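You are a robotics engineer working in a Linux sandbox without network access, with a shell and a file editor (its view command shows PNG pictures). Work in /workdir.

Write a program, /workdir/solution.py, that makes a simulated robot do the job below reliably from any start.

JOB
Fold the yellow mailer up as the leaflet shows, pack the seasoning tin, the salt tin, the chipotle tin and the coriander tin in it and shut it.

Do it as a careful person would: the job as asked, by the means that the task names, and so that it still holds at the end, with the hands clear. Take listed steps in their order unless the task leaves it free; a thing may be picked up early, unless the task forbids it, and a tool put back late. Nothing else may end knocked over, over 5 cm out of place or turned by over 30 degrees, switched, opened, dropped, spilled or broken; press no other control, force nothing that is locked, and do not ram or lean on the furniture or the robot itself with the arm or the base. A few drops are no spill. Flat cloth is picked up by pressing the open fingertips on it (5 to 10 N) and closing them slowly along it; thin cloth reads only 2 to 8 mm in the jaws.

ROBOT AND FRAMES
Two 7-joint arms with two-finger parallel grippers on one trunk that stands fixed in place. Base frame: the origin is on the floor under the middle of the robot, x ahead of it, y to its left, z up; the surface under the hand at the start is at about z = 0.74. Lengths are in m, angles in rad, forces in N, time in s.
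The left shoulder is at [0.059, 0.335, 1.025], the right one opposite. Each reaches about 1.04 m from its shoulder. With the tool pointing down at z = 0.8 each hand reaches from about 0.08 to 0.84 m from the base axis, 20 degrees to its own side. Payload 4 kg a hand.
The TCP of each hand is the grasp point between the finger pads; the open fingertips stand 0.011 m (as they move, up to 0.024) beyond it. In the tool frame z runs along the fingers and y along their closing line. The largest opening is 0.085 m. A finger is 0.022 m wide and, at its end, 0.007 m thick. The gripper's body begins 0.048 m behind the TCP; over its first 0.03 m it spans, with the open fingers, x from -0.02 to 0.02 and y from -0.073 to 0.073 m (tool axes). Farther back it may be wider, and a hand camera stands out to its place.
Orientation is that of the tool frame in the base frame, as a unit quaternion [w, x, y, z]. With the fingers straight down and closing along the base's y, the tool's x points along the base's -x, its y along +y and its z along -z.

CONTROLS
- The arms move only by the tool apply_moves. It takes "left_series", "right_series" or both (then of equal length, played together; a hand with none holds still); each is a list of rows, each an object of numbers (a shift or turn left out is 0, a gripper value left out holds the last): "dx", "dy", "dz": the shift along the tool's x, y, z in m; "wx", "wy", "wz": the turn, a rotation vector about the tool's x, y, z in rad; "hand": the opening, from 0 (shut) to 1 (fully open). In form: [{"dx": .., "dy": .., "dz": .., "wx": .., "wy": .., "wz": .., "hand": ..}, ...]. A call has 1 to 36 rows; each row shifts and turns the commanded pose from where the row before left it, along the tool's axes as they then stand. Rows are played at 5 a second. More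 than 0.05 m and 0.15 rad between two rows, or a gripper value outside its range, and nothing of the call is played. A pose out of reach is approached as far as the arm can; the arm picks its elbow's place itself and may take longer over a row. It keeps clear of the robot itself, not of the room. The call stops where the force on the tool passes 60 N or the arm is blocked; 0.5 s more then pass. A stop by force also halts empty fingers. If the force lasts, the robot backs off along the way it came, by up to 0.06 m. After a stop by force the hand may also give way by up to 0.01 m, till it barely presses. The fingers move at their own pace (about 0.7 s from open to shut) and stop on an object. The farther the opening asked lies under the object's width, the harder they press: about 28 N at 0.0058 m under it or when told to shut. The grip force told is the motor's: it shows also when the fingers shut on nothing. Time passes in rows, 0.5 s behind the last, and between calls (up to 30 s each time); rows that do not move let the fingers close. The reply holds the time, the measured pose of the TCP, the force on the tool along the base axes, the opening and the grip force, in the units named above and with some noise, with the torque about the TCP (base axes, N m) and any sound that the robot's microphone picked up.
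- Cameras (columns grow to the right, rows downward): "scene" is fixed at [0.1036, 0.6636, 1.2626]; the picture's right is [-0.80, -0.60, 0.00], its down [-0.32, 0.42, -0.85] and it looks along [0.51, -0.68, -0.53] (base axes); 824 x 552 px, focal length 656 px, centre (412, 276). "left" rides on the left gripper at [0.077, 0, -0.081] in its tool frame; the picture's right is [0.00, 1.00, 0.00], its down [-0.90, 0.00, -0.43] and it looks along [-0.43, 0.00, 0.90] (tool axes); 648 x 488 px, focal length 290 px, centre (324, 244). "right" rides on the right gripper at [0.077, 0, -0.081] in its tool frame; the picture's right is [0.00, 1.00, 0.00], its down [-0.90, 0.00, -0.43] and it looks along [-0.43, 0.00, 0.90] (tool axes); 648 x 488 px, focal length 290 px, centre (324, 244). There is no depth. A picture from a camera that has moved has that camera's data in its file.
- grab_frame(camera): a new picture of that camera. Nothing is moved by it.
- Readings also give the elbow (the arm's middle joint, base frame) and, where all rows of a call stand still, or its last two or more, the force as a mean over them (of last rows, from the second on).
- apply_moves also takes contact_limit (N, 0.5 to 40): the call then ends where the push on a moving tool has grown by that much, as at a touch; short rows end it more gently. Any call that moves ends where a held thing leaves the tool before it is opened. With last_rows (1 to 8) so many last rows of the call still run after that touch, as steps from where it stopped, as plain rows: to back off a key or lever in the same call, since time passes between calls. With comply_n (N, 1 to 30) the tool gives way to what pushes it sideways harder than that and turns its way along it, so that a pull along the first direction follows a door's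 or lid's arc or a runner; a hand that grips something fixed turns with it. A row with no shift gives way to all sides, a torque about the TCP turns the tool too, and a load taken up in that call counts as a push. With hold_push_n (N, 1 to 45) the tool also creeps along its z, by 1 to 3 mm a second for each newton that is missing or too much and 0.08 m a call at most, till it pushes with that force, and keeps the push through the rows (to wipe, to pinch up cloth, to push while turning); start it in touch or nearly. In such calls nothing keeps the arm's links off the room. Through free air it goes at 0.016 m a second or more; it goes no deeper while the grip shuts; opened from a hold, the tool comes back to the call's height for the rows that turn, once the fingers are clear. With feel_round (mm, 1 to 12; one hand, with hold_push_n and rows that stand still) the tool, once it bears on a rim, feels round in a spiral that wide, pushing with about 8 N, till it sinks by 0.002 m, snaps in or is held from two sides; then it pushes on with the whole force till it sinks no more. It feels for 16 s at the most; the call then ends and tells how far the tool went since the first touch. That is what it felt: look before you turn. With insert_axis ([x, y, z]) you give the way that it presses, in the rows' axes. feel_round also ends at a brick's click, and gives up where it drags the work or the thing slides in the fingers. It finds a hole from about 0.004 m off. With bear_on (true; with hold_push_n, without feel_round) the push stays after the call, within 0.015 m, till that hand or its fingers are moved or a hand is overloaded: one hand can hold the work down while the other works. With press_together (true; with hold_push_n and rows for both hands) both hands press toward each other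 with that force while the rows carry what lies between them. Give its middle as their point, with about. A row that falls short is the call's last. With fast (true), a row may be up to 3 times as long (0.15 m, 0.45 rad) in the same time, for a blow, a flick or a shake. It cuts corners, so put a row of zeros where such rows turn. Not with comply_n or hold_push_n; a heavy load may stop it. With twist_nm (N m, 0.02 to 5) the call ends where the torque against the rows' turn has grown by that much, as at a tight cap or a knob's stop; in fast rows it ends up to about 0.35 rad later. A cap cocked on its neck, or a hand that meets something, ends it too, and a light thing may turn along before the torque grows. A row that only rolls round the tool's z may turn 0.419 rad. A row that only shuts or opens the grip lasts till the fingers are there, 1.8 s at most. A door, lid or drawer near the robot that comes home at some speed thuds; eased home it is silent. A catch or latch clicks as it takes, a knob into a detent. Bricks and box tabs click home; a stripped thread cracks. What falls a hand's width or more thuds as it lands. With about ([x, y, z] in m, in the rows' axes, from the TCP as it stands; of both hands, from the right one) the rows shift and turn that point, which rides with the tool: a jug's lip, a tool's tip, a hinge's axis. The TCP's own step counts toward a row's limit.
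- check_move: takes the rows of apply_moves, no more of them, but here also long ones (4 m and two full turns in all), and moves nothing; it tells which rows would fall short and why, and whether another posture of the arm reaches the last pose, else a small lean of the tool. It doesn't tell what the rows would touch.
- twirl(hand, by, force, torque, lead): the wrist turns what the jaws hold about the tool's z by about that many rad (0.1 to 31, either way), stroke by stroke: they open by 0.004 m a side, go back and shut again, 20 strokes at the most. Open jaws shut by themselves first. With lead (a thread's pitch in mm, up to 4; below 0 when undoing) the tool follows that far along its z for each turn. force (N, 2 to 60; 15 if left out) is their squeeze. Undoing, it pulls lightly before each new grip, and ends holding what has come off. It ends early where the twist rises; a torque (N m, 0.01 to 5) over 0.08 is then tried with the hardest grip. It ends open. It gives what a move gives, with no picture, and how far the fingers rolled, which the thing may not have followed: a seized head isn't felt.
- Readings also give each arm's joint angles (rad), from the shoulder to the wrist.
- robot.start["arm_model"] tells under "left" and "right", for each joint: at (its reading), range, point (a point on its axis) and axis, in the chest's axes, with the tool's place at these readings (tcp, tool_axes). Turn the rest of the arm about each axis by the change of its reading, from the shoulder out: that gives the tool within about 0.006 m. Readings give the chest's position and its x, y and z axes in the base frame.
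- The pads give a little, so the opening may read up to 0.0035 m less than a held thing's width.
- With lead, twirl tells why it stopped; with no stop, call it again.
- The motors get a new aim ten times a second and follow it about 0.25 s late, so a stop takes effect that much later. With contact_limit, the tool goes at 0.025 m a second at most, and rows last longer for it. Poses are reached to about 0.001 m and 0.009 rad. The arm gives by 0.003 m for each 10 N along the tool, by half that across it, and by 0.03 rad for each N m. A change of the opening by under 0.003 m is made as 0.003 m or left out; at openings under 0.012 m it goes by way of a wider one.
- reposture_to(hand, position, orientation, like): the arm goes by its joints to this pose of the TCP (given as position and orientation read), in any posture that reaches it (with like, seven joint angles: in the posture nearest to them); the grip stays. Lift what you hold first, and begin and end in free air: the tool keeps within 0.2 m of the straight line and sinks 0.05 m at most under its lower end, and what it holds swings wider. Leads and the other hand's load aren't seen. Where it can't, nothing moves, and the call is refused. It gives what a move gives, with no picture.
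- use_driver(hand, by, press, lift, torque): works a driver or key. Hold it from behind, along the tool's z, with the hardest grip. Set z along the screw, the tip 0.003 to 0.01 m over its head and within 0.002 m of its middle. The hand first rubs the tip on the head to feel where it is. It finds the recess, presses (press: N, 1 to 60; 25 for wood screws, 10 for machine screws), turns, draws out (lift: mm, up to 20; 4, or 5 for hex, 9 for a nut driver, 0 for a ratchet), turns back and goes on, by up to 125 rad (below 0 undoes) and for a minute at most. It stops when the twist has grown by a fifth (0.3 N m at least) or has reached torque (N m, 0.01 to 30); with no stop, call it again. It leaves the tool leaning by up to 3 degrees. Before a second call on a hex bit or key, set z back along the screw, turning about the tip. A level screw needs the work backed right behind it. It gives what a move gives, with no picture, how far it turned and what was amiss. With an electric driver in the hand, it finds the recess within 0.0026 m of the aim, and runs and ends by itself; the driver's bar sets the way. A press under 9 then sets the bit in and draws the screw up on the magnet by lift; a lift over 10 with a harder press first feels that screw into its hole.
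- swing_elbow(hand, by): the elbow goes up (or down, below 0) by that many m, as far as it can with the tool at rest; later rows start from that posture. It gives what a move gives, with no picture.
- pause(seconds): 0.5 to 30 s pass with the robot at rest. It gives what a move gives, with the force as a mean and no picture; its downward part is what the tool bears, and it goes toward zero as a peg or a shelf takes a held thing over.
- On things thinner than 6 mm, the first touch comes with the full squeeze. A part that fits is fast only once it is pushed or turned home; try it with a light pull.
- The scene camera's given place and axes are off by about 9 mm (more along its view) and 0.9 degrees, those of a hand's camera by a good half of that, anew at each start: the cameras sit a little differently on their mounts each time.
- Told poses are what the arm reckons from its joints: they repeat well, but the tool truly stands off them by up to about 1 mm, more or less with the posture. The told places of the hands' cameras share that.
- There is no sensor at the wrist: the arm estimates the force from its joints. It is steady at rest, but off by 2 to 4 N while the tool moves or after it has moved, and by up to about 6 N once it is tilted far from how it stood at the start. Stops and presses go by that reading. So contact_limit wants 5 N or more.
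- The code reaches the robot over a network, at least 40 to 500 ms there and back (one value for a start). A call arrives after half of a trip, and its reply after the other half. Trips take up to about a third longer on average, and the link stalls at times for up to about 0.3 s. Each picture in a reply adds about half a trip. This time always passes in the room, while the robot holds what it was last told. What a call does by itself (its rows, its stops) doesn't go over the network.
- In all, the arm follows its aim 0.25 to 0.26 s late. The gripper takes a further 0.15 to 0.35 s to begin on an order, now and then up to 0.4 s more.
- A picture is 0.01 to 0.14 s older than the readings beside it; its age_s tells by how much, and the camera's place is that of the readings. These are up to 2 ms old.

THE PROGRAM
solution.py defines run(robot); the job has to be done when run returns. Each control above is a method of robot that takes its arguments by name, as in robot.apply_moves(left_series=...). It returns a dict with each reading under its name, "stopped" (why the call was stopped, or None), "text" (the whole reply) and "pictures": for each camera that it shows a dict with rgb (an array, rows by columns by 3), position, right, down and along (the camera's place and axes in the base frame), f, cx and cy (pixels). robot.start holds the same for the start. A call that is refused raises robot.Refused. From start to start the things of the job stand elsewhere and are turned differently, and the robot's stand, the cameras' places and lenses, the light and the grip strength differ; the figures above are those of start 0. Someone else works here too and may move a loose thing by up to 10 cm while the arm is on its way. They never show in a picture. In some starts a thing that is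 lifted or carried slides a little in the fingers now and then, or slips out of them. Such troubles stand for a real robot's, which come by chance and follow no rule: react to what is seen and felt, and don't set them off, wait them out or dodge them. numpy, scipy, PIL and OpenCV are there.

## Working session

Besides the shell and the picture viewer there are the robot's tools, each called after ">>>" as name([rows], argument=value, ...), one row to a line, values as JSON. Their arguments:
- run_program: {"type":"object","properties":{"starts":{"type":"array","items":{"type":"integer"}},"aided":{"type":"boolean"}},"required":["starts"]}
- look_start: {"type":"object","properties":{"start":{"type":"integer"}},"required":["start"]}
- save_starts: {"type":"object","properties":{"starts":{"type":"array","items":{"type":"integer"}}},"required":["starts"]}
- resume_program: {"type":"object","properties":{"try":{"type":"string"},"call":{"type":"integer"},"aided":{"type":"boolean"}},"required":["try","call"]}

Start 0 reads:
time: 0.0
left_position: [0.5114, 0.1831, 1.0434]
left_orientation: [0.0, 0.0, 1.0, 0.0]
left_force: [0.0, 0.0, 0.0]
left_moment: [0.0, 0.0, 0.0]
left_finger_gap: 0.0851
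left_grasp_force: 0.0
left_joint angles: [-0.105, 0.492, -0.691, 1.335, 0.309, 1.421, 2.569]
left_elbow: [0.254, 0.3571, 1.3983]
right_position: [0.5071, -0.1954, 0.9872]
right_orientation: [0.0, 0.0, 1.0, 0.0]
right_force: [0.0, 0.0, 0.0]
right_moment: [0.0, 0.0, 0.0]
right_finger_gap: 0.0851
right_grasp_force: 0.1
right_joint angles: [-0.241, 0.572, -0.874, 1.489, 0.447, 1.288, 2.461]
right_elbow: [0.275, -0.391, 1.381]
chest position: [0.0, 0.0001, 1.0246]
chest axes: [[1.0, 0.0, 0.0], [0.0, 1.0, 0.0], [0.0, 0.0, 1.0]]
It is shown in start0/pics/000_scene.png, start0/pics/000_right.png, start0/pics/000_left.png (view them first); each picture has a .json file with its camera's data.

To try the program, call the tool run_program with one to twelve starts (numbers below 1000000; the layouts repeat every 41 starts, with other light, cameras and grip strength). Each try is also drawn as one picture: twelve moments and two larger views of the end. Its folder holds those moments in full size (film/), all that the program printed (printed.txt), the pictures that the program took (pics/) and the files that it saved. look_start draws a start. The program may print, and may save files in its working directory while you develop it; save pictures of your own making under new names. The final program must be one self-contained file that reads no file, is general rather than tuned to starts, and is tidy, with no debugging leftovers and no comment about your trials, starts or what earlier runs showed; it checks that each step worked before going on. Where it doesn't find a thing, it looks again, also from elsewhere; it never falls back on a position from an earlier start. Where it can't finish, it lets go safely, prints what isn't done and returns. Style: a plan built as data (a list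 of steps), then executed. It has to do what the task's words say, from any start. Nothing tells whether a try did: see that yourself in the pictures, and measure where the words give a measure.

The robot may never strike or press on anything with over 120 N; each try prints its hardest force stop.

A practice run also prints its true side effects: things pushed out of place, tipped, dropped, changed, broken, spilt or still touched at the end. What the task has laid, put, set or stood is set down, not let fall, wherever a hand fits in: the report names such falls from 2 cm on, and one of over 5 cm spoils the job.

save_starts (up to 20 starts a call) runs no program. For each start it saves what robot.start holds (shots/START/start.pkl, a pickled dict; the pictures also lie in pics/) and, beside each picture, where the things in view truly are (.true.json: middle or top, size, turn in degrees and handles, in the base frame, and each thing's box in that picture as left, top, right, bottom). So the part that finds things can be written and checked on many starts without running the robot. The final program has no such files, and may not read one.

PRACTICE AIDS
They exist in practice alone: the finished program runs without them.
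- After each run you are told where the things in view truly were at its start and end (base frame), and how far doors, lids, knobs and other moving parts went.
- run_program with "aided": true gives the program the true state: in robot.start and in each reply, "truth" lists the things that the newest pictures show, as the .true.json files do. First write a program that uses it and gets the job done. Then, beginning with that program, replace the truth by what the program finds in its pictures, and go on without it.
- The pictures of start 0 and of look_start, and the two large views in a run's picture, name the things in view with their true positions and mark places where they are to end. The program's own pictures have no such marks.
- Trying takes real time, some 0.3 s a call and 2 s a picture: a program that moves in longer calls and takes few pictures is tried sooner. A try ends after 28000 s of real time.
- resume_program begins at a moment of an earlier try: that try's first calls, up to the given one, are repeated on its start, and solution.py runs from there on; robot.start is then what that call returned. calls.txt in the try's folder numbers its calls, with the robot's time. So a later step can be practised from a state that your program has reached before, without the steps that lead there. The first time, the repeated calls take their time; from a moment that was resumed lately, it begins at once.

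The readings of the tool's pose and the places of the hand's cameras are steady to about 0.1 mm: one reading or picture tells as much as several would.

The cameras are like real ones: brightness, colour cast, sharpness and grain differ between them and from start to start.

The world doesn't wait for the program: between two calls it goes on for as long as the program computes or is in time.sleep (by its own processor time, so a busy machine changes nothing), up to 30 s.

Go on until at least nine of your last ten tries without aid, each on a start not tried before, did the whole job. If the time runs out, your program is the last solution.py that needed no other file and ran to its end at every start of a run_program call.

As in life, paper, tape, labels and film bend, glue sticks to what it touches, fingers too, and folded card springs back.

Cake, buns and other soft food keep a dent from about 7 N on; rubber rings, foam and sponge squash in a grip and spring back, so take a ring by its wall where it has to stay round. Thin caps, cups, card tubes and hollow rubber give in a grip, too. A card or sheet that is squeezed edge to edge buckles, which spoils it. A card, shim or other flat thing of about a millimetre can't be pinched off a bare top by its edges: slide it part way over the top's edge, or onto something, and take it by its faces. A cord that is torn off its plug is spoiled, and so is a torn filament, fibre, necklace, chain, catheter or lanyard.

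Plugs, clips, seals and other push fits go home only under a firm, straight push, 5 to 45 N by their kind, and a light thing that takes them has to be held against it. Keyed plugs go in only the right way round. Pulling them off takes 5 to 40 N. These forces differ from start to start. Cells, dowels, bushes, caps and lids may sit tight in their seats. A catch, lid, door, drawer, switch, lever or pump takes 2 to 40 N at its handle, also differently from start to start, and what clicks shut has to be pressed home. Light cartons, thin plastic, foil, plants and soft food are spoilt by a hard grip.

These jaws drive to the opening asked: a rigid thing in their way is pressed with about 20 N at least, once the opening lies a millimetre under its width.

```bash
cd /workdir; ls -laR . | head -50; cat start0/pics/*.json; nproc; free -g; python3 -V
```

```text
.:
total 16
drwxr-xr-x  4 agent agent 4096 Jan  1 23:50 .
drwxr-xr-x 22 root  root  4096 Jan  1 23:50 ..
drwxr-xr-x  2 agent agent 4096 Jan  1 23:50 pics
drwxr-xr-x  3 agent agent 4096 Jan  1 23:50 start0

./pics:
total 8
drwxr-xr-x 2 agent agent 4096 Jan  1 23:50 .
drwxr-xr-x 4 agent agent 4096 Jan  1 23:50 ..

./start0:
total 12
drwxr-xr-x 3 agent agent 4096 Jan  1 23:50 .
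drwxr-xr-x 4 agent agent 4096 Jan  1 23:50 ..
drwxr-xr-x 2 agent agent 4096 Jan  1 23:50 pics

./start0/pics:
total 1452
drwxr-xr-x 2 agent agent   4096 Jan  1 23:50 .
drwxr-xr-x 3 agent agent   4096 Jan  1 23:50 ..
-rw-r--r-- 1 agent agent    196 Jan  1  1970 000_left.json
-rw-r--r-- 1 agent agent 413348 Jan  1  1970 000_left.png
-rw-r--r-- 1 agent agent    194 Jan  1  1970 000_right.json
-rw-r--r-- 1 agent agent 412851 Jan  1  1970 000_right.png
-rw-r--r-- 1 agent agent    198 Jan  1  1970 000_scene.json
-rw-r--r-- 1 agent agent 636465 Jan  1  1970 000_scene.png
{"position": [0.4341, 0.1826, 1.1253], "right": [0.0009, 1.0, 0.0002], "down": [0.9033, -0.0009, 0.4291], "along": [0.4291, -0.0003, -0.9033], "f": 290.4, "cx": 324.0, "cy": 244.0, "age_s": 0.021}{"position": [0.431, -0.1952, 1.0679], "right": [0.0015, 1.0, 0.001], "down": [0.9035, -0.0018, 0.4287], "along": [0.4287, 0.0002, -0.9035], "f": 290.4, "cx": 324.0, "cy": 244.0, "age_s": 0.021}{"position": [0.1036, 0.6636, 1.2626], "right": [-0.799, -0.6013, 0.0], "down": [-0.3171, 0.4213, -0.8497], "along": [0.5109, -0.6789, -0.5273], "f": 655.9, "cx": 412.0, "cy": 276.0, "age_s": 0.029}2
               total        used        free      shared  buff/cache   available
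Mem:               3           0           3           0           0           3
Swap:              0           0           0
Python 3.13.15
```

View /workdir/start0/pics/000_scene.png

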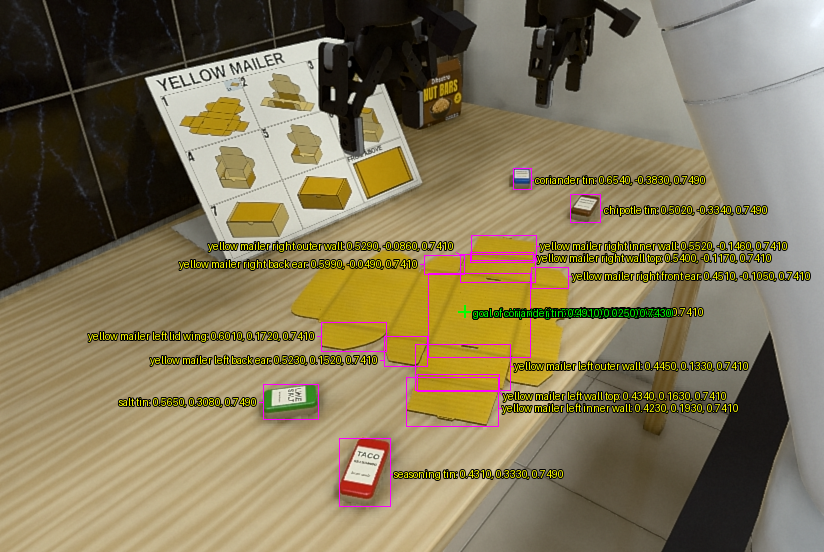

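View /workdir/start0/pics/000_left.png

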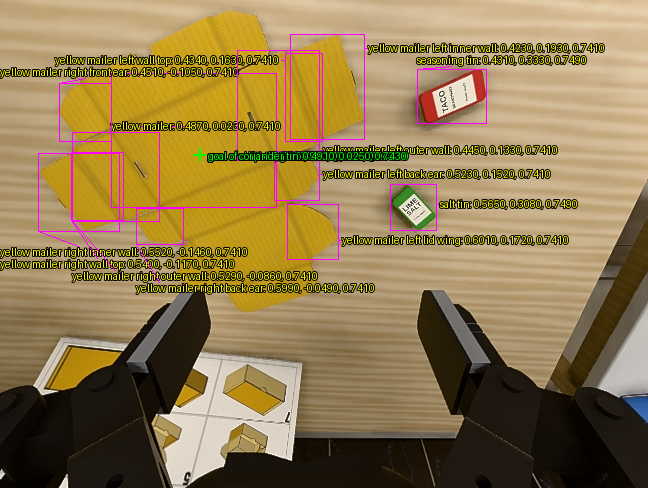

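View /workdir/start0/pics/000_right.png

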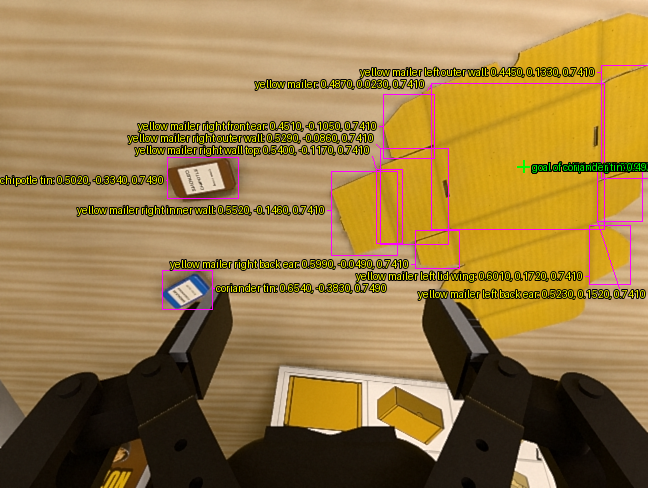

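>>> save_starts(starts=[0,1,2,3,4,5,6,7,8,9,10,11,12,13,14,15,16,17,18,19])

```text
shots/0: start.pkl, pics/000_scene.true.json, pics/000_right.true.json, pics/000_left.true.json
shots/1: start.pkl, pics/000_scene.true.json, pics/000_right.true.json, pics/000_left.true.json
shots/2: start.pkl, pics/000_scene.true.json, pics/000_right.true.json, pics/000_left.true.json
shots/3: start.pkl, pics/000_scene.true.json, pics/000_right.true.json, pics/000_left.true.json
shots/4: start.pkl, pics/000_scene.true.json, pics/000_right.true.json, pics/000_left.true.json
shots/5: start.pkl, pics/000_scene.true.json, pics/000_right.true.json, pics/000_left.true.json
shots/6: start.pkl, pics/000_scene.true.json, pics/000_right.true.json, pics/000_left.true.json
shots/7: start.pkl, pics/000_scene.true.json, pics/000_right.true.json, pics/000_left.true.json
shots/8: start.pkl, pics/000_scene.true.json, pics/000_right.true.json, pics/000_left.true.json
shots/9: start.pkl, pics/000_scene.true.json, pics/000_right.true.json, pics/000_left.true.json
shots/10: start.pkl, pics/000_scene.true.json, pics/000_right.true.json, pics/000_left.true.json
shots/11: start.pkl, pics/000_scene.true.json, pics/000_right.true.json, pics/000_left.true.json
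shots/12: start.pkl, pics/000_scene.true.json, pics/000_right.true.json, pics/000_left.true.json
shots/13: start.pkl, pics/000_scene.true.json, pics/000_right.true.json, pics/000_left.true.json
shots/14: start.pkl, pics/000_scene.true.json, pics/000_right.true.json, pics/000_left.true.json
shots/15: start.pkl, pics/000_scene.true.json, pics/000_right.true.json, pics/000_left.true.json
shots/16: start.pkl, pics/000_scene.true.json, pics/000_right.true.json, pics/000_left.true.json
shots/17: start.pkl, pics/000_scene.true.json, pics/000_right.true.json, pics/000_left.true.json
shots/18: start.pkl, pics/000_scene.true.json, pics/000_right.true.json, pics/000_left.true.json
shots/19: start.pkl, pics/000_scene.true.json, pics/000_right.true.json, pics/000_left.true.json
```

```bash
cd /workdir; ls -R shots/0; cat shots/0/pics/000_scene.true.json; echo; python3 -c "
import pickle
d=pickle.load(open('shots/0/start.pkl','rb'))
for k,v in d.items():
    if k!='pictures': print(k, v)
    else:
        for c,p in v.items(): print(c,{a:(b if a!='rgb' else b.shape) for a,b in p.items()})
"
```

```text
shots/0:
pics
start.pkl

shots/0/pics:
000_left.json
000_left.png
000_left.true.json
000_right.json
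000_right.png
000_right.true.json
000_scene.json
000_scene.png
000_scene.true.json
{"time_s": 0.0, "things": [{"name": "yellow mailer", "centre": [0.487, 0.023, 0.741], "size": [0.176, 0.103, 0.003], "yaw": -69.0, "tilt": 0, "foot_top_z": [0.74, 0.743], "box": [428, 273, 530, 357]}, {"name": "seasoning tin", "centre": [0.431, 0.333, 0.749], "size": [0.034, 0.07, 0.018], "yaw": -157.0, "tilt": 0, "foot_top_z": [0.74, 0.758], "box": [339, 438, 390, 506]}, {"name": "yellow mailer inside", "top": [0.491, 0.025, 0.743], "size": [0.132, 0.076], "yaw": -69.0}, {"name": "salt tin", "centre": [0.565, 0.308, 0.749], "size": [0.032, 0.06, 0.018], "yaw": 136.0, "tilt": 0, "foot_top_z": [0.74, 0.758], "box": [263, 384, 318, 419]}, {"name": "chipotle tin", "centre": [0.502, -0.334, 0.749], "size": [0.034, 0.07, 0.018], "yaw": -171.0, "tilt": 0, "foot_top_z": [0.74, 0.758], "box": [570, 194, 600, 222]}, {"name": "coriander tin", "centre": [0.654, -0.383, 0.749], "size": [0.032, 0.06, 0.018], "yaw": -150.0, "tilt": 0, "foot_top_z": [0.74, 0.758], "box": [513, 168, 531, 189]}, {"name": "yellow mailer right inner wall", "centre": [0.552, -0.146, 0.741], "handles": [[0.559, -0.166, 0.741]], "moves": "turns", "axis": [-0.93, -0.36, 0.0], "pivot": [0.542, -0.12, 0.741], "now": -0.0, "shut_open": [90.0, 0.0], "box": [471, 235, 536, 260]}, {"name": "yellow mailer right wall top", "centre": [0.54, -0.117, 0.741], "moves": "turns", "axis": [-0.93, -0.36, 0.0], "pivot": [0.539, -0.113, 0.741], "now": -0.0, "shut_open": [90.0, 0.0], "box": [470, 252, 533, 262]}, {"name": "yellow mailer right front ear", "centre": [0.451, -0.105, 0.741], "handles": [[0.461, -0.12, 0.741]], "moves": "turns", "axis": [-0.93, -0.36, 0.0], "pivot": [0.441, -0.085, 0.741], "now": -0.0, "shut_open": [90.0, 0.0], "box": [531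, 267, 568, 288]}, {"name": "yellow mailer right outer wall", "centre": [0.529, -0.086, 0.741], "moves": "turns", "axis": [-0.93, -0.36, 0.0], "pivot": [0.519, -0.059, 0.741], "now": -0.0, "shut_open": [90.0, 0.0], "box": [460, 254, 535, 282]}, {"name": "yellow mailer right back ear", "centre": [0.599, -0.049, 0.741], "handles": [[0.602, -0.066, 0.741]], "moves": "turns", "axis": [-0.93, -0.36, 0.0], "pivot": [0.593, -0.027, 0.741], "now": 0.0, "shut_open": [90.0, 0.0], "box": [424, 255, 464, 274]}, {"name": "yellow mailer left back ear", "centre": [0.523, 0.152, 0.741], "handles": [[0.513, 0.166, 0.741]], "moves": "turns", "axis": [0.93, 0.36, 0.0], "pivot": [0.533, 0.132, 0.741], "now": 0.0, "shut_open": [90.0, 0.0], "box": [384, 336, 427, 366]}, {"name": "yellow mailer left wall top", "centre": [0.434, 0.163, 0.741], "moves": "turns", "axis": [0.93, 0.36, 0.0], "pivot": [0.435, 0.16, 0.741], "now": -0.0, "shut_open": [90.0, 0.0], "box": [417, 374, 499, 391]}, {"name": "yellow mailer left outer wall", "centre": [0.445, 0.133, 0.741], "moves": "turns", "axis": [0.93, 0.36, 0.0], "pivot": [0.456, 0.106, 0.741], "now": -0.0, "shut_open": [90.0, 0.0], "box": [415, 344, 510, 390]}, {"name": "yellow mailer left inner wall", "centre": [0.423, 0.193, 0.741], "handles": [[0.415, 0.212, 0.741]], "moves": "turns", "axis": [0.93, 0.36, 0.0], "pivot": [0.433, 0.166, 0.741], "now": -0.0, "shut_open": [90.0, 0.0], "box": [406, 377, 498, 426]}, {"name": "yellow mailer left lid wing", "centre": [0.601, 0.172, 0.741], "handles": [[0.604, 0.194, 0.741]], "moves": "turns", "axis": [0.93, 0.36, 0.0], "pivot": [0.607, 0.152, 0.741], "now": 0.0, "shut_open": [90.0, 0.0], "box": [321, 322, 386, 351]}]}
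stopped None
text time: 0.0
left_position: [0.5114, 0.1831, 1.0434]
left_orientation: [0.0, 0.0, 1.0, 0.0]
left_force: [0.0, 0.0, 0.0]
left_moment: [0.0, 0.0, 0.0]
left_finger_gap: 0.0851
left_grasp_force: 0.0
left_joint angles: [-0.105, 0.492, -0.691, 1.335, 0.309, 1.421, 2.569]
left_elbow: [0.254, 0.3571, 1.3983]
right_position: [0.5071, -0.1954, 0.9872]
right_orientation: [0.0, 0.0, 1.0, 0.0]
right_force: [0.0, 0.0, 0.0]
right_moment: [0.0, 0.0, 0.0]
right_finger_gap: 0.0851
right_grasp_force: 0.1
right_joint angles: [-0.241, 0.572, -0.874, 1.489, 0.447, 1.288, 2.461]
right_elbow: [0.275, -0.391, 1.381]
chest position: [0.0, 0.0001, 1.0246]
chest axes: [[1.0, 0.0, 0.0], [0.0, 1.0, 0.0], [0.0, 0.0, 1.0]]
time 0.0
left_position [0.5114, 0.1831, 1.0434]
left_orientation [0.0, 0.0, 1.0, 0.0]
left_force [0.0, 0.0, 0.0]
left_moment [0.0, 0.0, 0.0]
left_finger_gap 0.0851
left_grasp_force 0.0
left_joint angles [-0.105, 0.492, -0.691, 1.335, 0.309, 1.421, 2.569]
left_elbow [0.254, 0.3571, 1.3983]
right_position [0.5071, -0.1954, 0.9872]
right_orientation [0.0, 0.0, 1.0, 0.0]
right_force [0.0, 0.0, 0.0]
right_moment [0.0, 0.0, 0.0]
right_finger_gap 0.0851
right_grasp_force 0.1
right_joint angles [-0.241, 0.572, -0.874, 1.489, 0.447, 1.288, 2.461]
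right_elbow [0.275, -0.391, 1.381]
chest position [0.0, 0.0001, 1.0246]
chest axes [[1.0, 0.0, 0.0], [0.0, 1.0, 0.0], [0.0, 0.0, 1.0]]
scene {'position': array([0.1036, 0.6636, 1.2626]), 'right': array([-0.799 , -0.6013,  0.    ]), 'down': array([-0.3171,  0.4213, -0.8497]), 'along': array([ 0.5109, -0.6789, -0.5273]), 'f': 655.9, 'cx': 412.0, 'cy': 276.0, 'age_s': 0.029, 'rgb': (552, 824, 3)}
right {'position': array([ 0.431 , -0.1952,  1.0679]), 'right': array([0.0015, 1.    , 0.001 ]), 'down': array([ 0.9035, -0.0018,  0.4287]), 'along': array([ 4.287e-01,  2.000e-04, -9.035e-01]), 'f': 290.4, 'cx': 324.0, 'cy': 244.0, 'age_s': 0.021, 'rgb': (488, 648, 3)}
left {'position': array([0.4341, 0.1826, 1.1253]), 'right': array([9.e-04, 1.e+00, 2.e-04]), 'down': array([ 9.033e-01, -9.000e-04,  4.291e-01]), 'along': array([ 4.291e-01, -3.000e-04, -9.033e-01]), 'f': 290.4, 'cx': 324.0, 'cy': 244.0, 'age_s': 0.021, 'rgb': (488, 648, 3)}
arm_model {'left': {'at': [-0.10472, 0.49236, -0.69132, 1.33535, 0.30945, 1.42122, 2.56878], 'range': [[-3.05433, 3.05433], [-2.19911, 2.19911], [-3.05433, 3.05433], [0.03491, 2.53073], [-3.05433, 3.05433], [-2.04204, 2.04204], [-3.05433, 3.05433]], 'point': [[0.06, 0.33, -0.1284], [0.0594, 0.3353, 0.0], [0.1577, 0.3521, 0.1854], [0.2535, 0.3572, 0.3727], [0.4237, 0.2402, 0.3437], [0.5116, 0.1833, 0.3279], [0.5116, 0.183, 0.1605]], 'axis': [[0.0, 0.0, -1.0], [-0.1045, 0.9945, 0.0], [0.4701, 0.0494, 0.8812], [0.4783, 0.8249, -0.3014], [0.831, -0.5361, -0.1485], [0.5421, 0.8403, -0.0002], [0.0004, -0.0005, -1.0]], 'slides': [False, False, False, False, False, False, False], 'tcp': [0.5116, 0.183, 0.0184], 'tool_axes': [[-1.0, 0.0, -0.0004], [0.0, 1.0, -0.0005], [0.0004, -0.0005, -1.0]]}, 'right': {'at': [-0.24051, 0.57212, -0.87441, 1.48946, 0.44698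, 1.28875, 2.46144], 'range': [[-3.05433, 3.05433], [-2.19911, 2.19911], [-3.05433, 3.05433], [0.03491, 2.53073], [-3.05433, 3.05433], [-2.04204, 2.04204], [-3.05433, 3.05433]], 'point': [[0.06, -0.33, -0.1284], [0.0587, -0.3352, 0.0], [0.1678, -0.3685, 0.1769], [0.2754, -0.3907, 0.3564], [0.4281, -0.2599, 0.3012], [0.5071, -0.1957, 0.2718], [0.5071, -0.1955, 0.1043]], 'axis': [[0.0, 0.0, 1.0], [0.2382, 0.9712, 0.0], [-0.5258, 0.129, -0.8408], [-0.4737, 0.7766, 0.4153], [-0.747, -0.6041, 0.2777], [-0.6288, 0.7776, 0.0001], [-0.0004, -0.0005, 1.0]], 'slides': [False, False, False, False, False, False, False], 'tcp': [0.5071, -0.1955, -0.0377], 'tool_axes': [[-1.0, 0.0002, -0.0004], [0.0002, 1.0, 0.0005], [0.0004, 0.0005, -1.0]]}}
```

>>> save_starts(starts=[20,21,22,23,24,25,26,27,28,29])

```text
shots/20: start.pkl, pics/000_scene.true.json, pics/000_right.true.json, pics/000_left.true.json
shots/21: start.pkl, pics/000_scene.true.json, pics/000_right.true.json, pics/000_left.true.json
shots/22: start.pkl, pics/000_scene.true.json, pics/000_right.true.json, pics/000_left.true.json
shots/23: start.pkl, pics/000_scene.true.json, pics/000_right.true.json, pics/000_left.true.json
shots/24: start.pkl, pics/000_scene.true.json, pics/000_right.true.json, pics/000_left.true.json
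shots/25: start.pkl, pics/000_scene.true.json, pics/000_right.true.json, pics/000_left.true.json
shots/26: start.pkl, pics/000_scene.true.json, pics/000_right.true.json, pics/000_left.true.json
shots/27: start.pkl, pics/000_scene.true.json, pics/000_right.true.json, pics/000_left.true.json
shots/28: start.pkl, pics/000_scene.true.json, pics/000_right.true.json, pics/000_left.true.json
shots/29: start.pkl, pics/000_scene.true.json, pics/000_right.true.json, pics/000_left.true.json
```

```bash
cd /workdir; cat > summ.py <<'E'
import json,glob,pickle,numpy as np
for s in range(30):
    T={}
    for c in ('scene','left','right'):
        for t in json.load(open(f'shots/{s}/pics/000_{c}.true.json'))['things']: T[t['name']]=t
    m=T['yellow mailer']
    print(s,m['centre'],m['size'],m['yaw'],T.get('yellow mailer inside',{}).get('size'),'|',[ (n[:5],t['centre'][:2],t['size'],t['yaw']) for n,t in T.items() if 'mailer' not in n])
print(sorted(T))
E
python3 summ.py
python3 -c "
from PIL import Image
ims=[Image.open(f'shots/{s}/pics/000_scene.png').resize((618,414)) for s in range(12)]
W=Image.new('RGB',(618*3,414*4))
for i,im in enumerate(ims): W.paste(im,(618*(i%3),414*(i//3)))
W.save('pics/m0.png')
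im=Image.open('shots/0/pics/000_scene.png').crop((140,30,430,270)).resize((1450,1200),Image.LANCZOS); im.save('pics/leaf.png')
"
```

```text
0 [0.487, 0.023, 0.741] [0.176, 0.103, 0.003] -69.0 [0.132, 0.076] | [('seaso', [0.431, 0.333], [0.034, 0.07, 0.018], -157.0), ('salt ', [0.565, 0.308], [0.032, 0.06, 0.018], 136.0), ('chipo', [0.502, -0.334], [0.034, 0.07, 0.018], -171.0), ('coria', [0.654, -0.383], [0.032, 0.06, 0.018], -150.0)]
1 [0.418, -0.128, 0.741] [0.176, 0.103, 0.003] -72.0 [0.132, 0.076] | [('seaso', [0.628, 0.095], [0.034, 0.07, 0.018], -106.0), ('salt ', [0.424, 0.151], [0.032, 0.06, 0.018], -144.0), ('chipo', [0.404, -0.397], [0.034, 0.07, 0.018], 105.0), ('coria', [0.541, -0.418], [0.032, 0.06, 0.018], 114.0)]
2 [0.41, -0.113, 0.741] [0.176, 0.103, 0.003] -114.0 [0.132, 0.076] | [('seaso', [0.591, 0.117], [0.034, 0.07, 0.018], -10.0), ('salt ', [0.607, 0.02], [0.032, 0.06, 0.018], -146.0), ('chipo', [0.459, -0.425], [0.034, 0.07, 0.018], 79.0), ('coria', [0.597, -0.368], [0.032, 0.06, 0.018], -147.0)]
3 [0.487, -0.006, 0.741] [0.176, 0.103, 0.003] -162.0 [0.132, 0.076] | [('seaso', [0.629, 0.193], [0.034, 0.07, 0.018], 115.0), ('salt ', [0.52, 0.314], [0.032, 0.06, 0.018], -158.0), ('chipo', [0.598, -0.332], [0.034, 0.07, 0.018], -165.0), ('coria', [0.367, -0.251], [0.032, 0.06, 0.018], 46.0)]
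4 [0.323, 0.076, 0.741] [0.176, 0.103, 0.003] -101.0 [0.132, 0.076] | [('seaso', [0.401, 0.327], [0.034, 0.07, 0.018], 63.0), ('salt ', [0.527, 0.253], [0.032, 0.06, 0.018], -177.0), ('chipo', [0.326, -0.233], [0.034, 0.07, 0.018], 168.0), ('coria', [0.52, -0.125], [0.032, 0.06, 0.018], -82.0), ('leafl', [0.716, 0.084], [0.42, 0.193, 0.265], -97.0)]
5 [0.459, 0.107, 0.741] [0.176, 0.103, 0.003] 42.0 [0.132, 0.076] | [('seaso', [0.562, 0.385], [0.034, 0.07, 0.018], 27.0), ('salt ', [0.654, 0.295], [0.032, 0.06, 0.018], -79.0), ('chipo', [0.632, -0.076], [0.034, 0.07, 0.018], -115.0), ('coria', [0.623, -0.232], [0.032, 0.06, 0.018], 80.0)]
6 [0.559, 0.0, 0.741] [0.176, 0.103, 0.003] 178.0 [0.132, 0.076] | [('seaso', [0.461, 0.31], [0.034, 0.07, 0.018], -59.0), ('salt ', [0.562, 0.187], [0.032, 0.06, 0.018], -41.0), ('chipo', [0.419, -0.258], [0.034, 0.07, 0.018], -89.0), ('coria', [0.573, -0.34], [0.032, 0.06, 0.018], 158.0)]
7 [0.505, -0.003, 0.741] [0.176, 0.103, 0.003] 150.0 [0.132, 0.076] | [('seaso', [0.341, 0.206], [0.034, 0.07, 0.018], -101.0), ('salt ', [0.516, 0.265], [0.032, 0.06, 0.018], -66.0), ('chipo', [0.617, -0.321], [0.034, 0.07, 0.018], 114.0), ('coria', [0.618, -0.219], [0.032, 0.06, 0.018], 155.0)]
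8 [0.535, -0.083, 0.741] [0.176, 0.103, 0.003] 116.0 [0.132, 0.076] | [('seaso', [0.814, 0.284], [0.034, 0.07, 0.018], 123.0), ('salt ', [0.531, 0.213], [0.032, 0.06, 0.018], 97.0), ('chipo', [0.494, -0.323], [0.034, 0.07, 0.018], -141.0), ('coria', [0.668, -0.367], [0.032, 0.06, 0.018], -134.0)]
9 [0.535, -0.05, 0.741] [0.176, 0.103, 0.003] -27.0 [0.132, 0.076] | [('seaso', [0.478, 0.291], [0.034, 0.07, 0.018], 118.0), ('salt ', [0.587, 0.275], [0.032, 0.06, 0.018], 63.0), ('chipo', [0.349, -0.459], [0.034, 0.07, 0.018], -110.0), ('coria', [0.547, -0.231], [0.032, 0.06, 0.018], 165.0)]
10 [0.626, 0.114, 0.741] [0.176, 0.103, 0.003] -128.0 [0.132, 0.076] | [('seaso', [0.488, 0.383], [0.034, 0.07, 0.018], 15.0), ('salt ', [0.456, 0.207], [0.032, 0.06, 0.018], -34.0), ('chipo', [0.506, -0.355], [0.034, 0.07, 0.018], -4.0), ('coria', [0.565, -0.162], [0.032, 0.06, 0.018], 19.0)]
11 [0.376, 0.036, 0.741] [0.176, 0.103, 0.003] -41.0 [0.132, 0.076] | [('seaso', [0.325, 0.393], [0.034, 0.07, 0.018], 85.0), ('salt ', [0.299, 0.287], [0.032, 0.06, 0.018], -135.0), ('chipo', [0.323, -0.211], [0.034, 0.07, 0.018], 7.0), ('coria', [0.478, -0.184], [0.032, 0.06, 0.018], 120.0), ('leafl', [0.749, 0.115], [0.42, 0.193, 0.265], -103.0)]
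12 [0.474, -0.022, 0.741] [0.176, 0.103, 0.003] -111.0 [0.132, 0.076] | [('seaso', [0.468, 0.314], [0.034, 0.07, 0.018], 89.0), ('salt ', [0.697, 0.222], [0.032, 0.06, 0.018], 81.0), ('chipo', [0.478, -0.342], [0.034, 0.07, 0.018], 44.0), ('coria', [0.649, -0.257], [0.032, 0.06, 0.018], 52.0)]
13 [0.526, -0.062, 0.741] [0.176, 0.103, 0.003] -45.0 [0.132, 0.076] | [('seaso', [0.487, 0.344], [0.034, 0.07, 0.018], -60.0), ('salt ', [0.694, 0.291], [0.032, 0.06, 0.018], -67.0), ('chipo', [0.658, -0.295], [0.034, 0.07, 0.018], 121.0), ('coria', [0.445, -0.335], [0.032, 0.06, 0.018], 159.0)]
14 [0.314, -0.078, 0.741] [0.176, 0.103, 0.003] -71.0 [0.132, 0.076] | [('seaso', [0.395, 0.183], [0.034, 0.07, 0.018], 174.0), ('salt ', [0.463, 0.331], [0.032, 0.06, 0.018], 85.0), ('chipo', [0.515, -0.384], [0.034, 0.07, 0.018], 77.0), ('coria', [0.509, -0.219], [0.032, 0.06, 0.018], -64.0)]
15 [0.457, -0.112, 0.741] [0.176, 0.103, 0.003] 85.0 [0.132, 0.076] | [('seaso', [0.509, 0.321], [0.034, 0.07, 0.018], 91.0), ('salt ', [0.419, 0.197], [0.032, 0.06, 0.018], 27.0), ('chipo', [0.633, -0.293], [0.034, 0.07, 0.018], 87.0), ('coria', [0.411, -0.378], [0.032, 0.06, 0.018], -169.0)]
16 [0.431, -0.007, 0.741] [0.176, 0.103, 0.003] 37.0 [0.132, 0.076] | [('seaso', [0.498, 0.289], [0.034, 0.07, 0.018], 78.0), ('salt ', [0.573, 0.274], [0.032, 0.06, 0.018], -7.0), ('chipo', [0.249, -0.219], [0.034, 0.07, 0.018], 175.0), ('coria', [0.47, -0.218], [0.032, 0.06, 0.018], -105.0), ('leafl', [0.747, 0.058], [0.42, 0.193, 0.265], -81.0)]
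17 [0.424, -0.107, 0.741] [0.176, 0.103, 0.003] 24.0 [0.132, 0.076] | [('seaso', [0.549, 0.186], [0.034, 0.07, 0.018], -76.0), ('salt ', [0.305, 0.216], [0.032, 0.06, 0.018], 165.0), ('chipo', [0.44, -0.391], [0.034, 0.07, 0.018], -106.0), ('coria', [0.331, -0.369], [0.032, 0.06, 0.018], 173.0)]
18 [0.409, -0.079, 0.741] [0.176, 0.103, 0.003] -76.0 [0.132, 0.076] | [('seaso', [0.445, 0.267], [0.034, 0.07, 0.018], 112.0), ('salt ', [0.61, 0.122], [0.032, 0.06, 0.018], -163.0), ('chipo', [0.467, -0.474], [0.034, 0.07, 0.018], 69.0), ('coria', [0.462, -0.378], [0.032, 0.06, 0.018], -2.0)]
19 [0.494, -0.017, 0.741] [0.176, 0.103, 0.003] -61.0 [0.132, 0.076] | [('seaso', [0.452, 0.285], [0.034, 0.07, 0.018], 43.0), ('salt ', [0.595, 0.338], [0.032, 0.06, 0.018], 34.0), ('chipo', [0.484, -0.326], [0.034, 0.07, 0.018], 108.0), ('coria', [0.579, -0.361], [0.032, 0.06, 0.018], 82.0)]
20 [0.586, 0.011, 0.741] [0.176, 0.103, 0.003] 101.0 [0.132, 0.076] | [('seaso', [0.597, 0.325], [0.034, 0.07, 0.018], -58.0), ('salt ', [0.412, 0.268], [0.032, 0.06, 0.018], -78.0), ('chipo', [0.562, -0.282], [0.034, 0.07, 0.018], 17.0), ('coria', [0.764, -0.225], [0.032, 0.06, 0.018], 71.0)]
21 [0.379, 0.004, 0.741] [0.176, 0.103, 0.003] -96.0 [0.132, 0.076] | [('seaso', [0.28, 0.157], [0.034, 0.07, 0.018], -41.0), ('salt ', [0.543, 0.194], [0.032, 0.06, 0.018], -37.0), ('chipo', [0.502, -0.298], [0.034, 0.07, 0.018], -99.0), ('coria', [0.563, -0.432], [0.032, 0.06, 0.018], 160.0)]
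22 [0.435, -0.095, 0.741] [0.176, 0.103, 0.003] -101.0 [0.132, 0.076] | [('seaso', [0.468, 0.294], [0.034, 0.07, 0.018], -104.0), ('salt ', [0.642, 0.161], [0.032, 0.06, 0.018], -12.0), ('chipo', [0.672, -0.3], [0.034, 0.07, 0.018], -146.0), ('coria', [0.717, -0.379], [0.032, 0.06, 0.018], 99.0)]
23 [0.314, 0.012, 0.741] [0.176, 0.103, 0.003] -95.0 [0.132, 0.076] | [('seaso', [0.468, 0.323], [0.034, 0.07, 0.018], -138.0), ('salt ', [0.526, 0.196], [0.032, 0.06, 0.018], 35.0), ('chipo', [0.639, -0.26], [0.034, 0.07, 0.018], 162.0), ('coria', [0.406, -0.202], [0.032, 0.06, 0.018], 122.0), ('leafl', [0.751, 0.053], [0.42, 0.193, 0.265], -94.0)]
24 [0.469, -0.079, 0.741] [0.176, 0.103, 0.003] 69.0 [0.132, 0.076] | [('seaso', [0.293, 0.283], [0.034, 0.07, 0.018], 101.0), ('salt ', [0.469, 0.238], [0.032, 0.06, 0.018], -176.0), ('chipo', [0.331, -0.404], [0.034, 0.07, 0.018], 129.0), ('coria', [0.25, -0.268], [0.032, 0.06, 0.018], 126.0)]
25 [0.549, 0.027, 0.741] [0.176, 0.103, 0.003] 132.0 [0.132, 0.076] | [('seaso', [0.417, 0.324], [0.034, 0.07, 0.018], -44.0), ('salt ', [0.525, 0.327], [0.032, 0.06, 0.018], -84.0), ('chipo', [0.572, -0.332], [0.034, 0.07, 0.018], -150.0), ('coria', [0.515, -0.236], [0.032, 0.06, 0.018], 0.0)]
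26 [0.518, 0.083, 0.741] [0.176, 0.103, 0.003] -87.0 [0.132, 0.076] | [('seaso', [0.416, 0.342], [0.034, 0.07, 0.018], 99.0), ('salt ', [0.644, 0.263], [0.032, 0.06, 0.018], -93.0), ('chipo', [0.44, -0.275], [0.034, 0.07, 0.018], -35.0), ('coria', [0.564, -0.298], [0.032, 0.06, 0.018], 169.0)]
27 [0.475, -0.144, 0.741] [0.176, 0.103, 0.003] -109.0 [0.132, 0.076] | [('seaso', [0.412, 0.164], [0.034, 0.07, 0.018], -41.0), ('salt ', [0.665, 0.001], [0.032, 0.06, 0.018], -46.0), ('chipo', [0.579, -0.366], [0.034, 0.07, 0.018], 98.0), ('coria', [0.487, -0.391], [0.032, 0.06, 0.018], -78.0)]
28 [0.443, -0.142, 0.741] [0.176, 0.103, 0.003] 137.0 [0.132, 0.076] | [('seaso', [0.466, 0.176], [0.034, 0.07, 0.018], 62.0), ('salt ', [0.586, 0.263], [0.032, 0.06, 0.018], -29.0), ('chipo', [0.429, -0.419], [0.034, 0.07, 0.018], -32.0), ('coria', [0.51, -0.332], [0.032, 0.06, 0.018], -132.0)]
29 [0.464, 0.014, 0.741] [0.176, 0.103, 0.003] -109.0 [0.132, 0.076] | [('seaso', [0.616, 0.315], [0.034, 0.07, 0.018], -35.0), ('salt ', [0.709, 0.343], [0.032, 0.06, 0.018], 148.0), ('chipo', [0.483, -0.267], [0.034, 0.07, 0.018], 17.0), ('coria', [0.63, -0.232], [0.032, 0.06, 0.018], -157.0)]
['chipotle tin', 'coriander tin', 'salt tin', 'seasoning tin', 'yellow mailer', 'yellow mailer inside', 'yellow mailer left back ear', 'yellow mailer left front ear', 'yellow mailer left inner wall', 'yellow mailer left outer wall', 'yellow mailer left wall top', 'yellow mailer right back ear', 'yellow mailer right inner wall', 'yellow mailer right lid wing', 'yellow mailer right outer wall', 'yellow mailer right wall top']
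```

View /workdir/pics/m0.png

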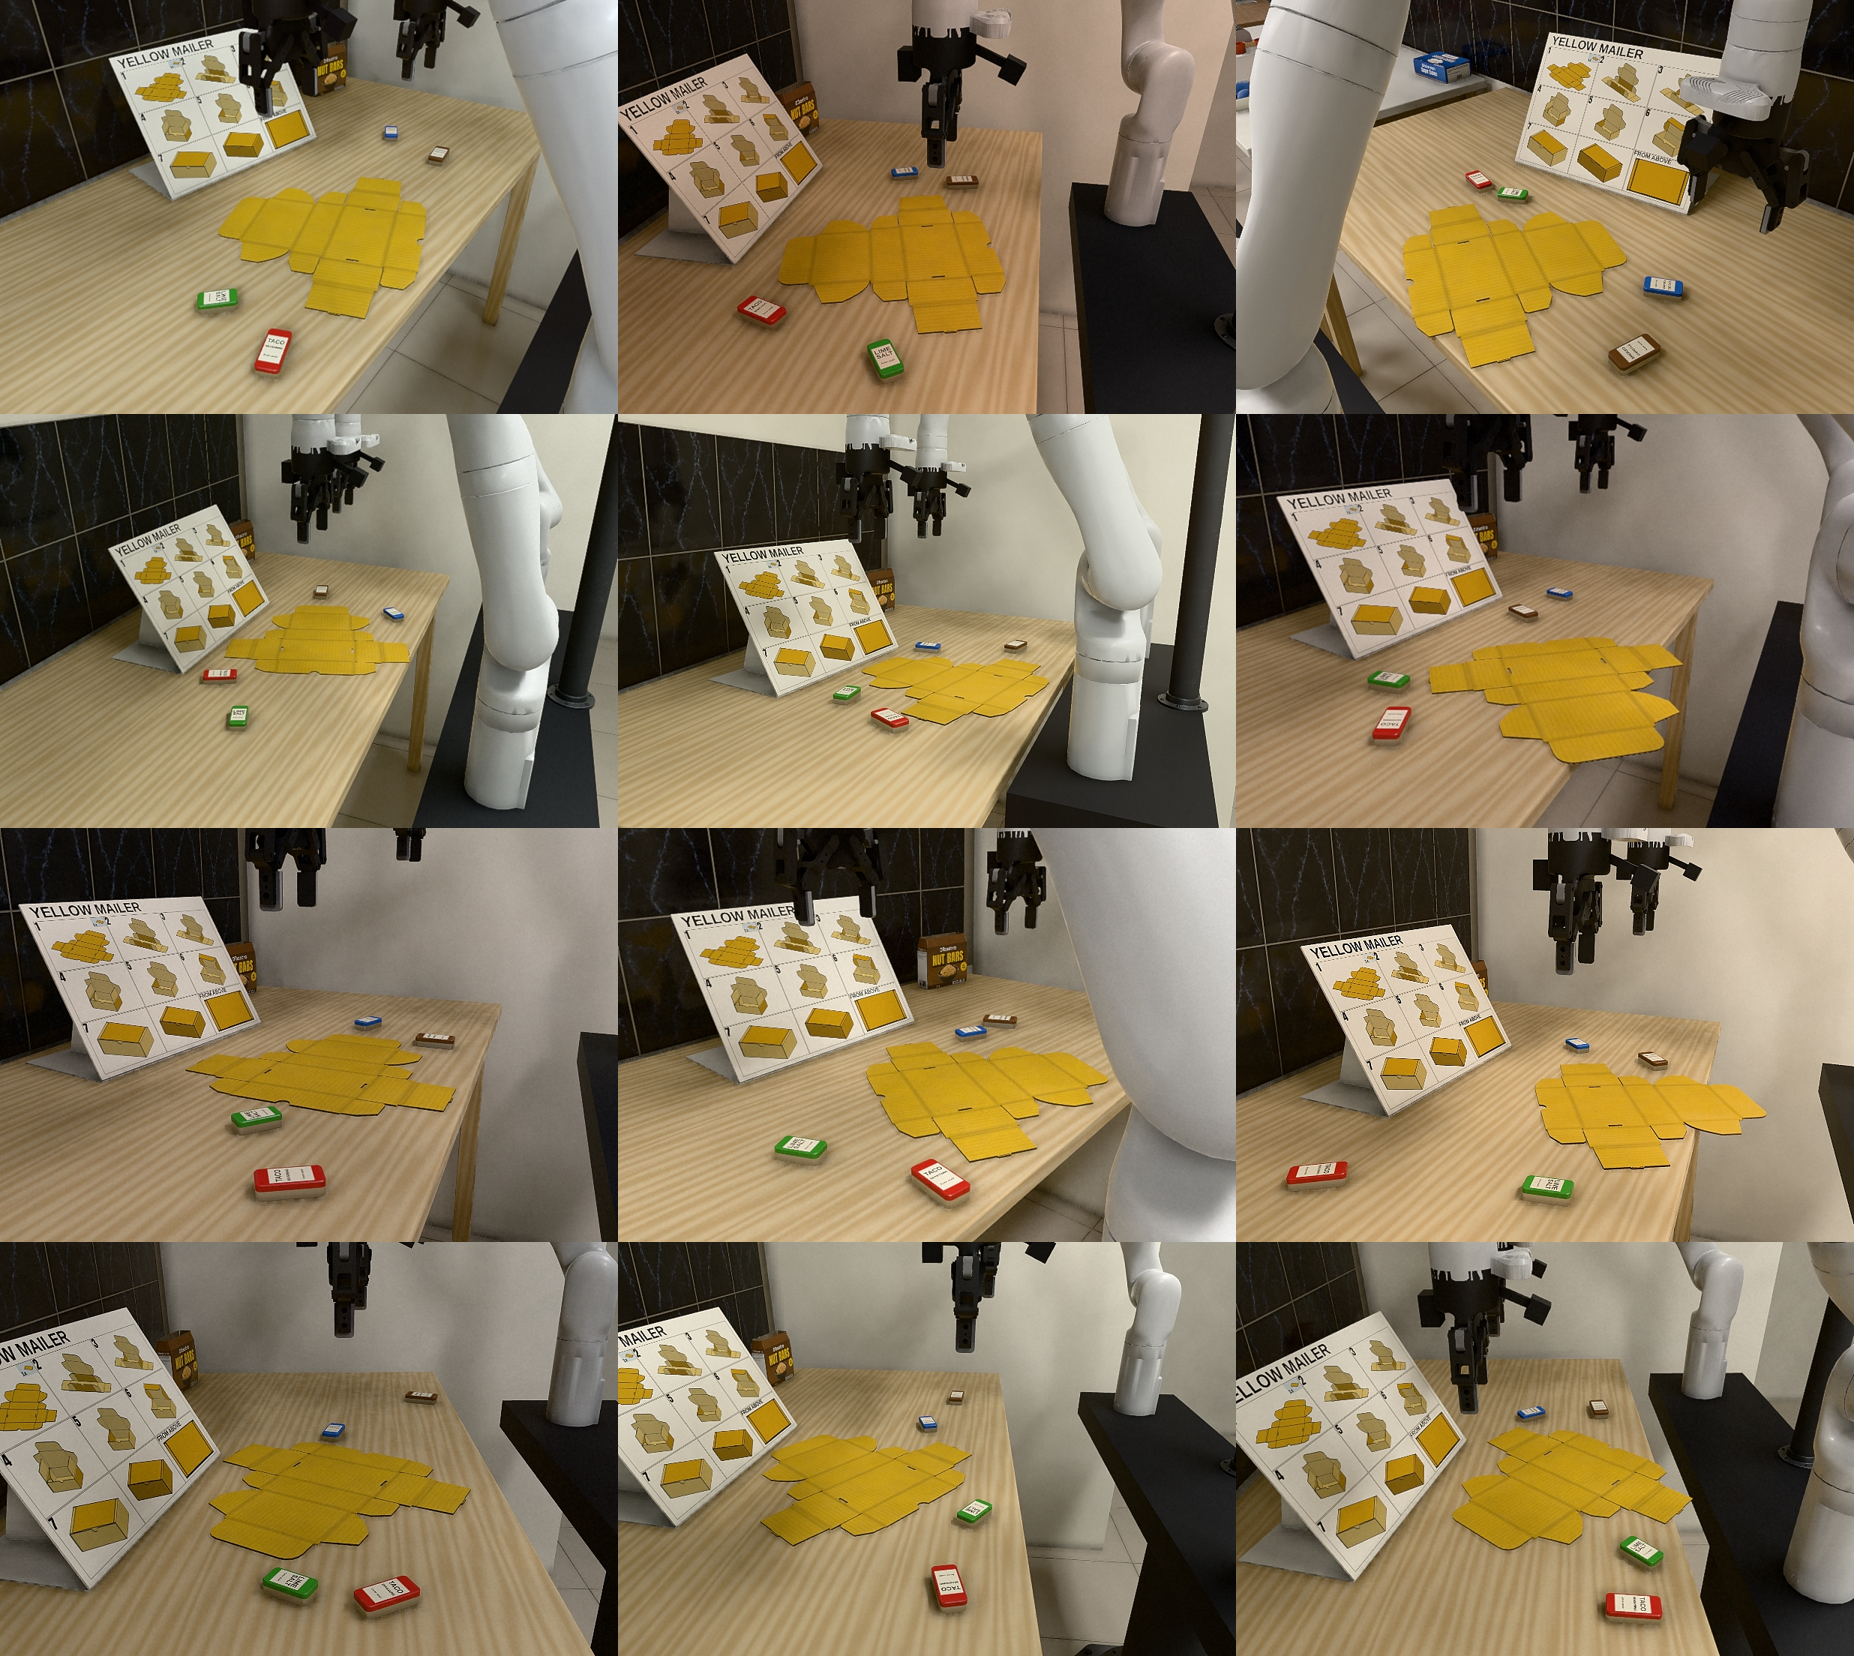

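```bash
cd /workdir; cat > solution.py <<'E'
import numpy as np, os, sys, json
from scipy.spatial.transform import Rotation as Ro
def R_of(q): return Ro.from_quat([q[1],q[2],q[3],q[0]]).as_matrix()
class A:
    def __init__(s,robot):
        s.r=robot; s.last=robot.start
    def pose(s,h): return np.array(s.last[h+'_position']),R_of(s.last[h+'_orientation'])
    def go(s,h,p,R,hand=None):
        p0,R0=s.pose(h)
        rv=Ro.from_matrix(R0.T@R).as_rotvec()
        n=int(max(1,np.ceil(np.linalg.norm(p-p0)/0.04),np.ceil(np.linalg.norm(rv)/0.13)))
        rows=[];Rc=R0
        for i in range(n):
            d=Rc.T@((p-p0)/n); w=rv/n
            row=dict(dx=d[0],dy=d[1],dz=d[2],wx=w[0],wy=w[1],wz=w[2])
            if hand is not None: row['hand']=hand
            rows.append({k:float(v) for k,v in row.items()}); Rc=Rc@Ro.from_rotvec(w).as_matrix()
        s.last=s.r.apply_moves(**{h+'_series':rows})
        print(s.last['text'], list(s.last.get('pictures',{})))
D=np.diag([-1.,1,-1])
def run(robot):
    print(os.getcwd(), os.listdir('.'), os.path.exists('/workdir/summ.py'), sys.version)
    print([x for x in dir(robot) if not x.startswith('_')])
    print(json.dumps(robot.start.get('truth')))
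    a=A(robot)
    a.go('right',np.array([0.45,-0.35,1.0]),D)
    Ry=lambda t:Ro.from_rotvec([0,t,0]).as_matrix()
    a.go('left',np.array([0.60,0.03,0.98]),Ry(-0.25)@D)
    r=robot.grab_frame(camera='left'); print(r['text']); print(r.keys())
    a.go('left',np.array([0.69,0.03,0.97]),Ry(-0.35)@D,hand=1)
    robot.grab_frame(camera='left')
    a.go('left',np.array([0.52,0.03,0.92]),Ry(0.44)@D,hand=1)
    r=robot.grab_frame(camera='left')
    print(json.dumps(r.get('truth')))
    robot.grab_frame(camera='scene')
E
```

```text
(no output)
```

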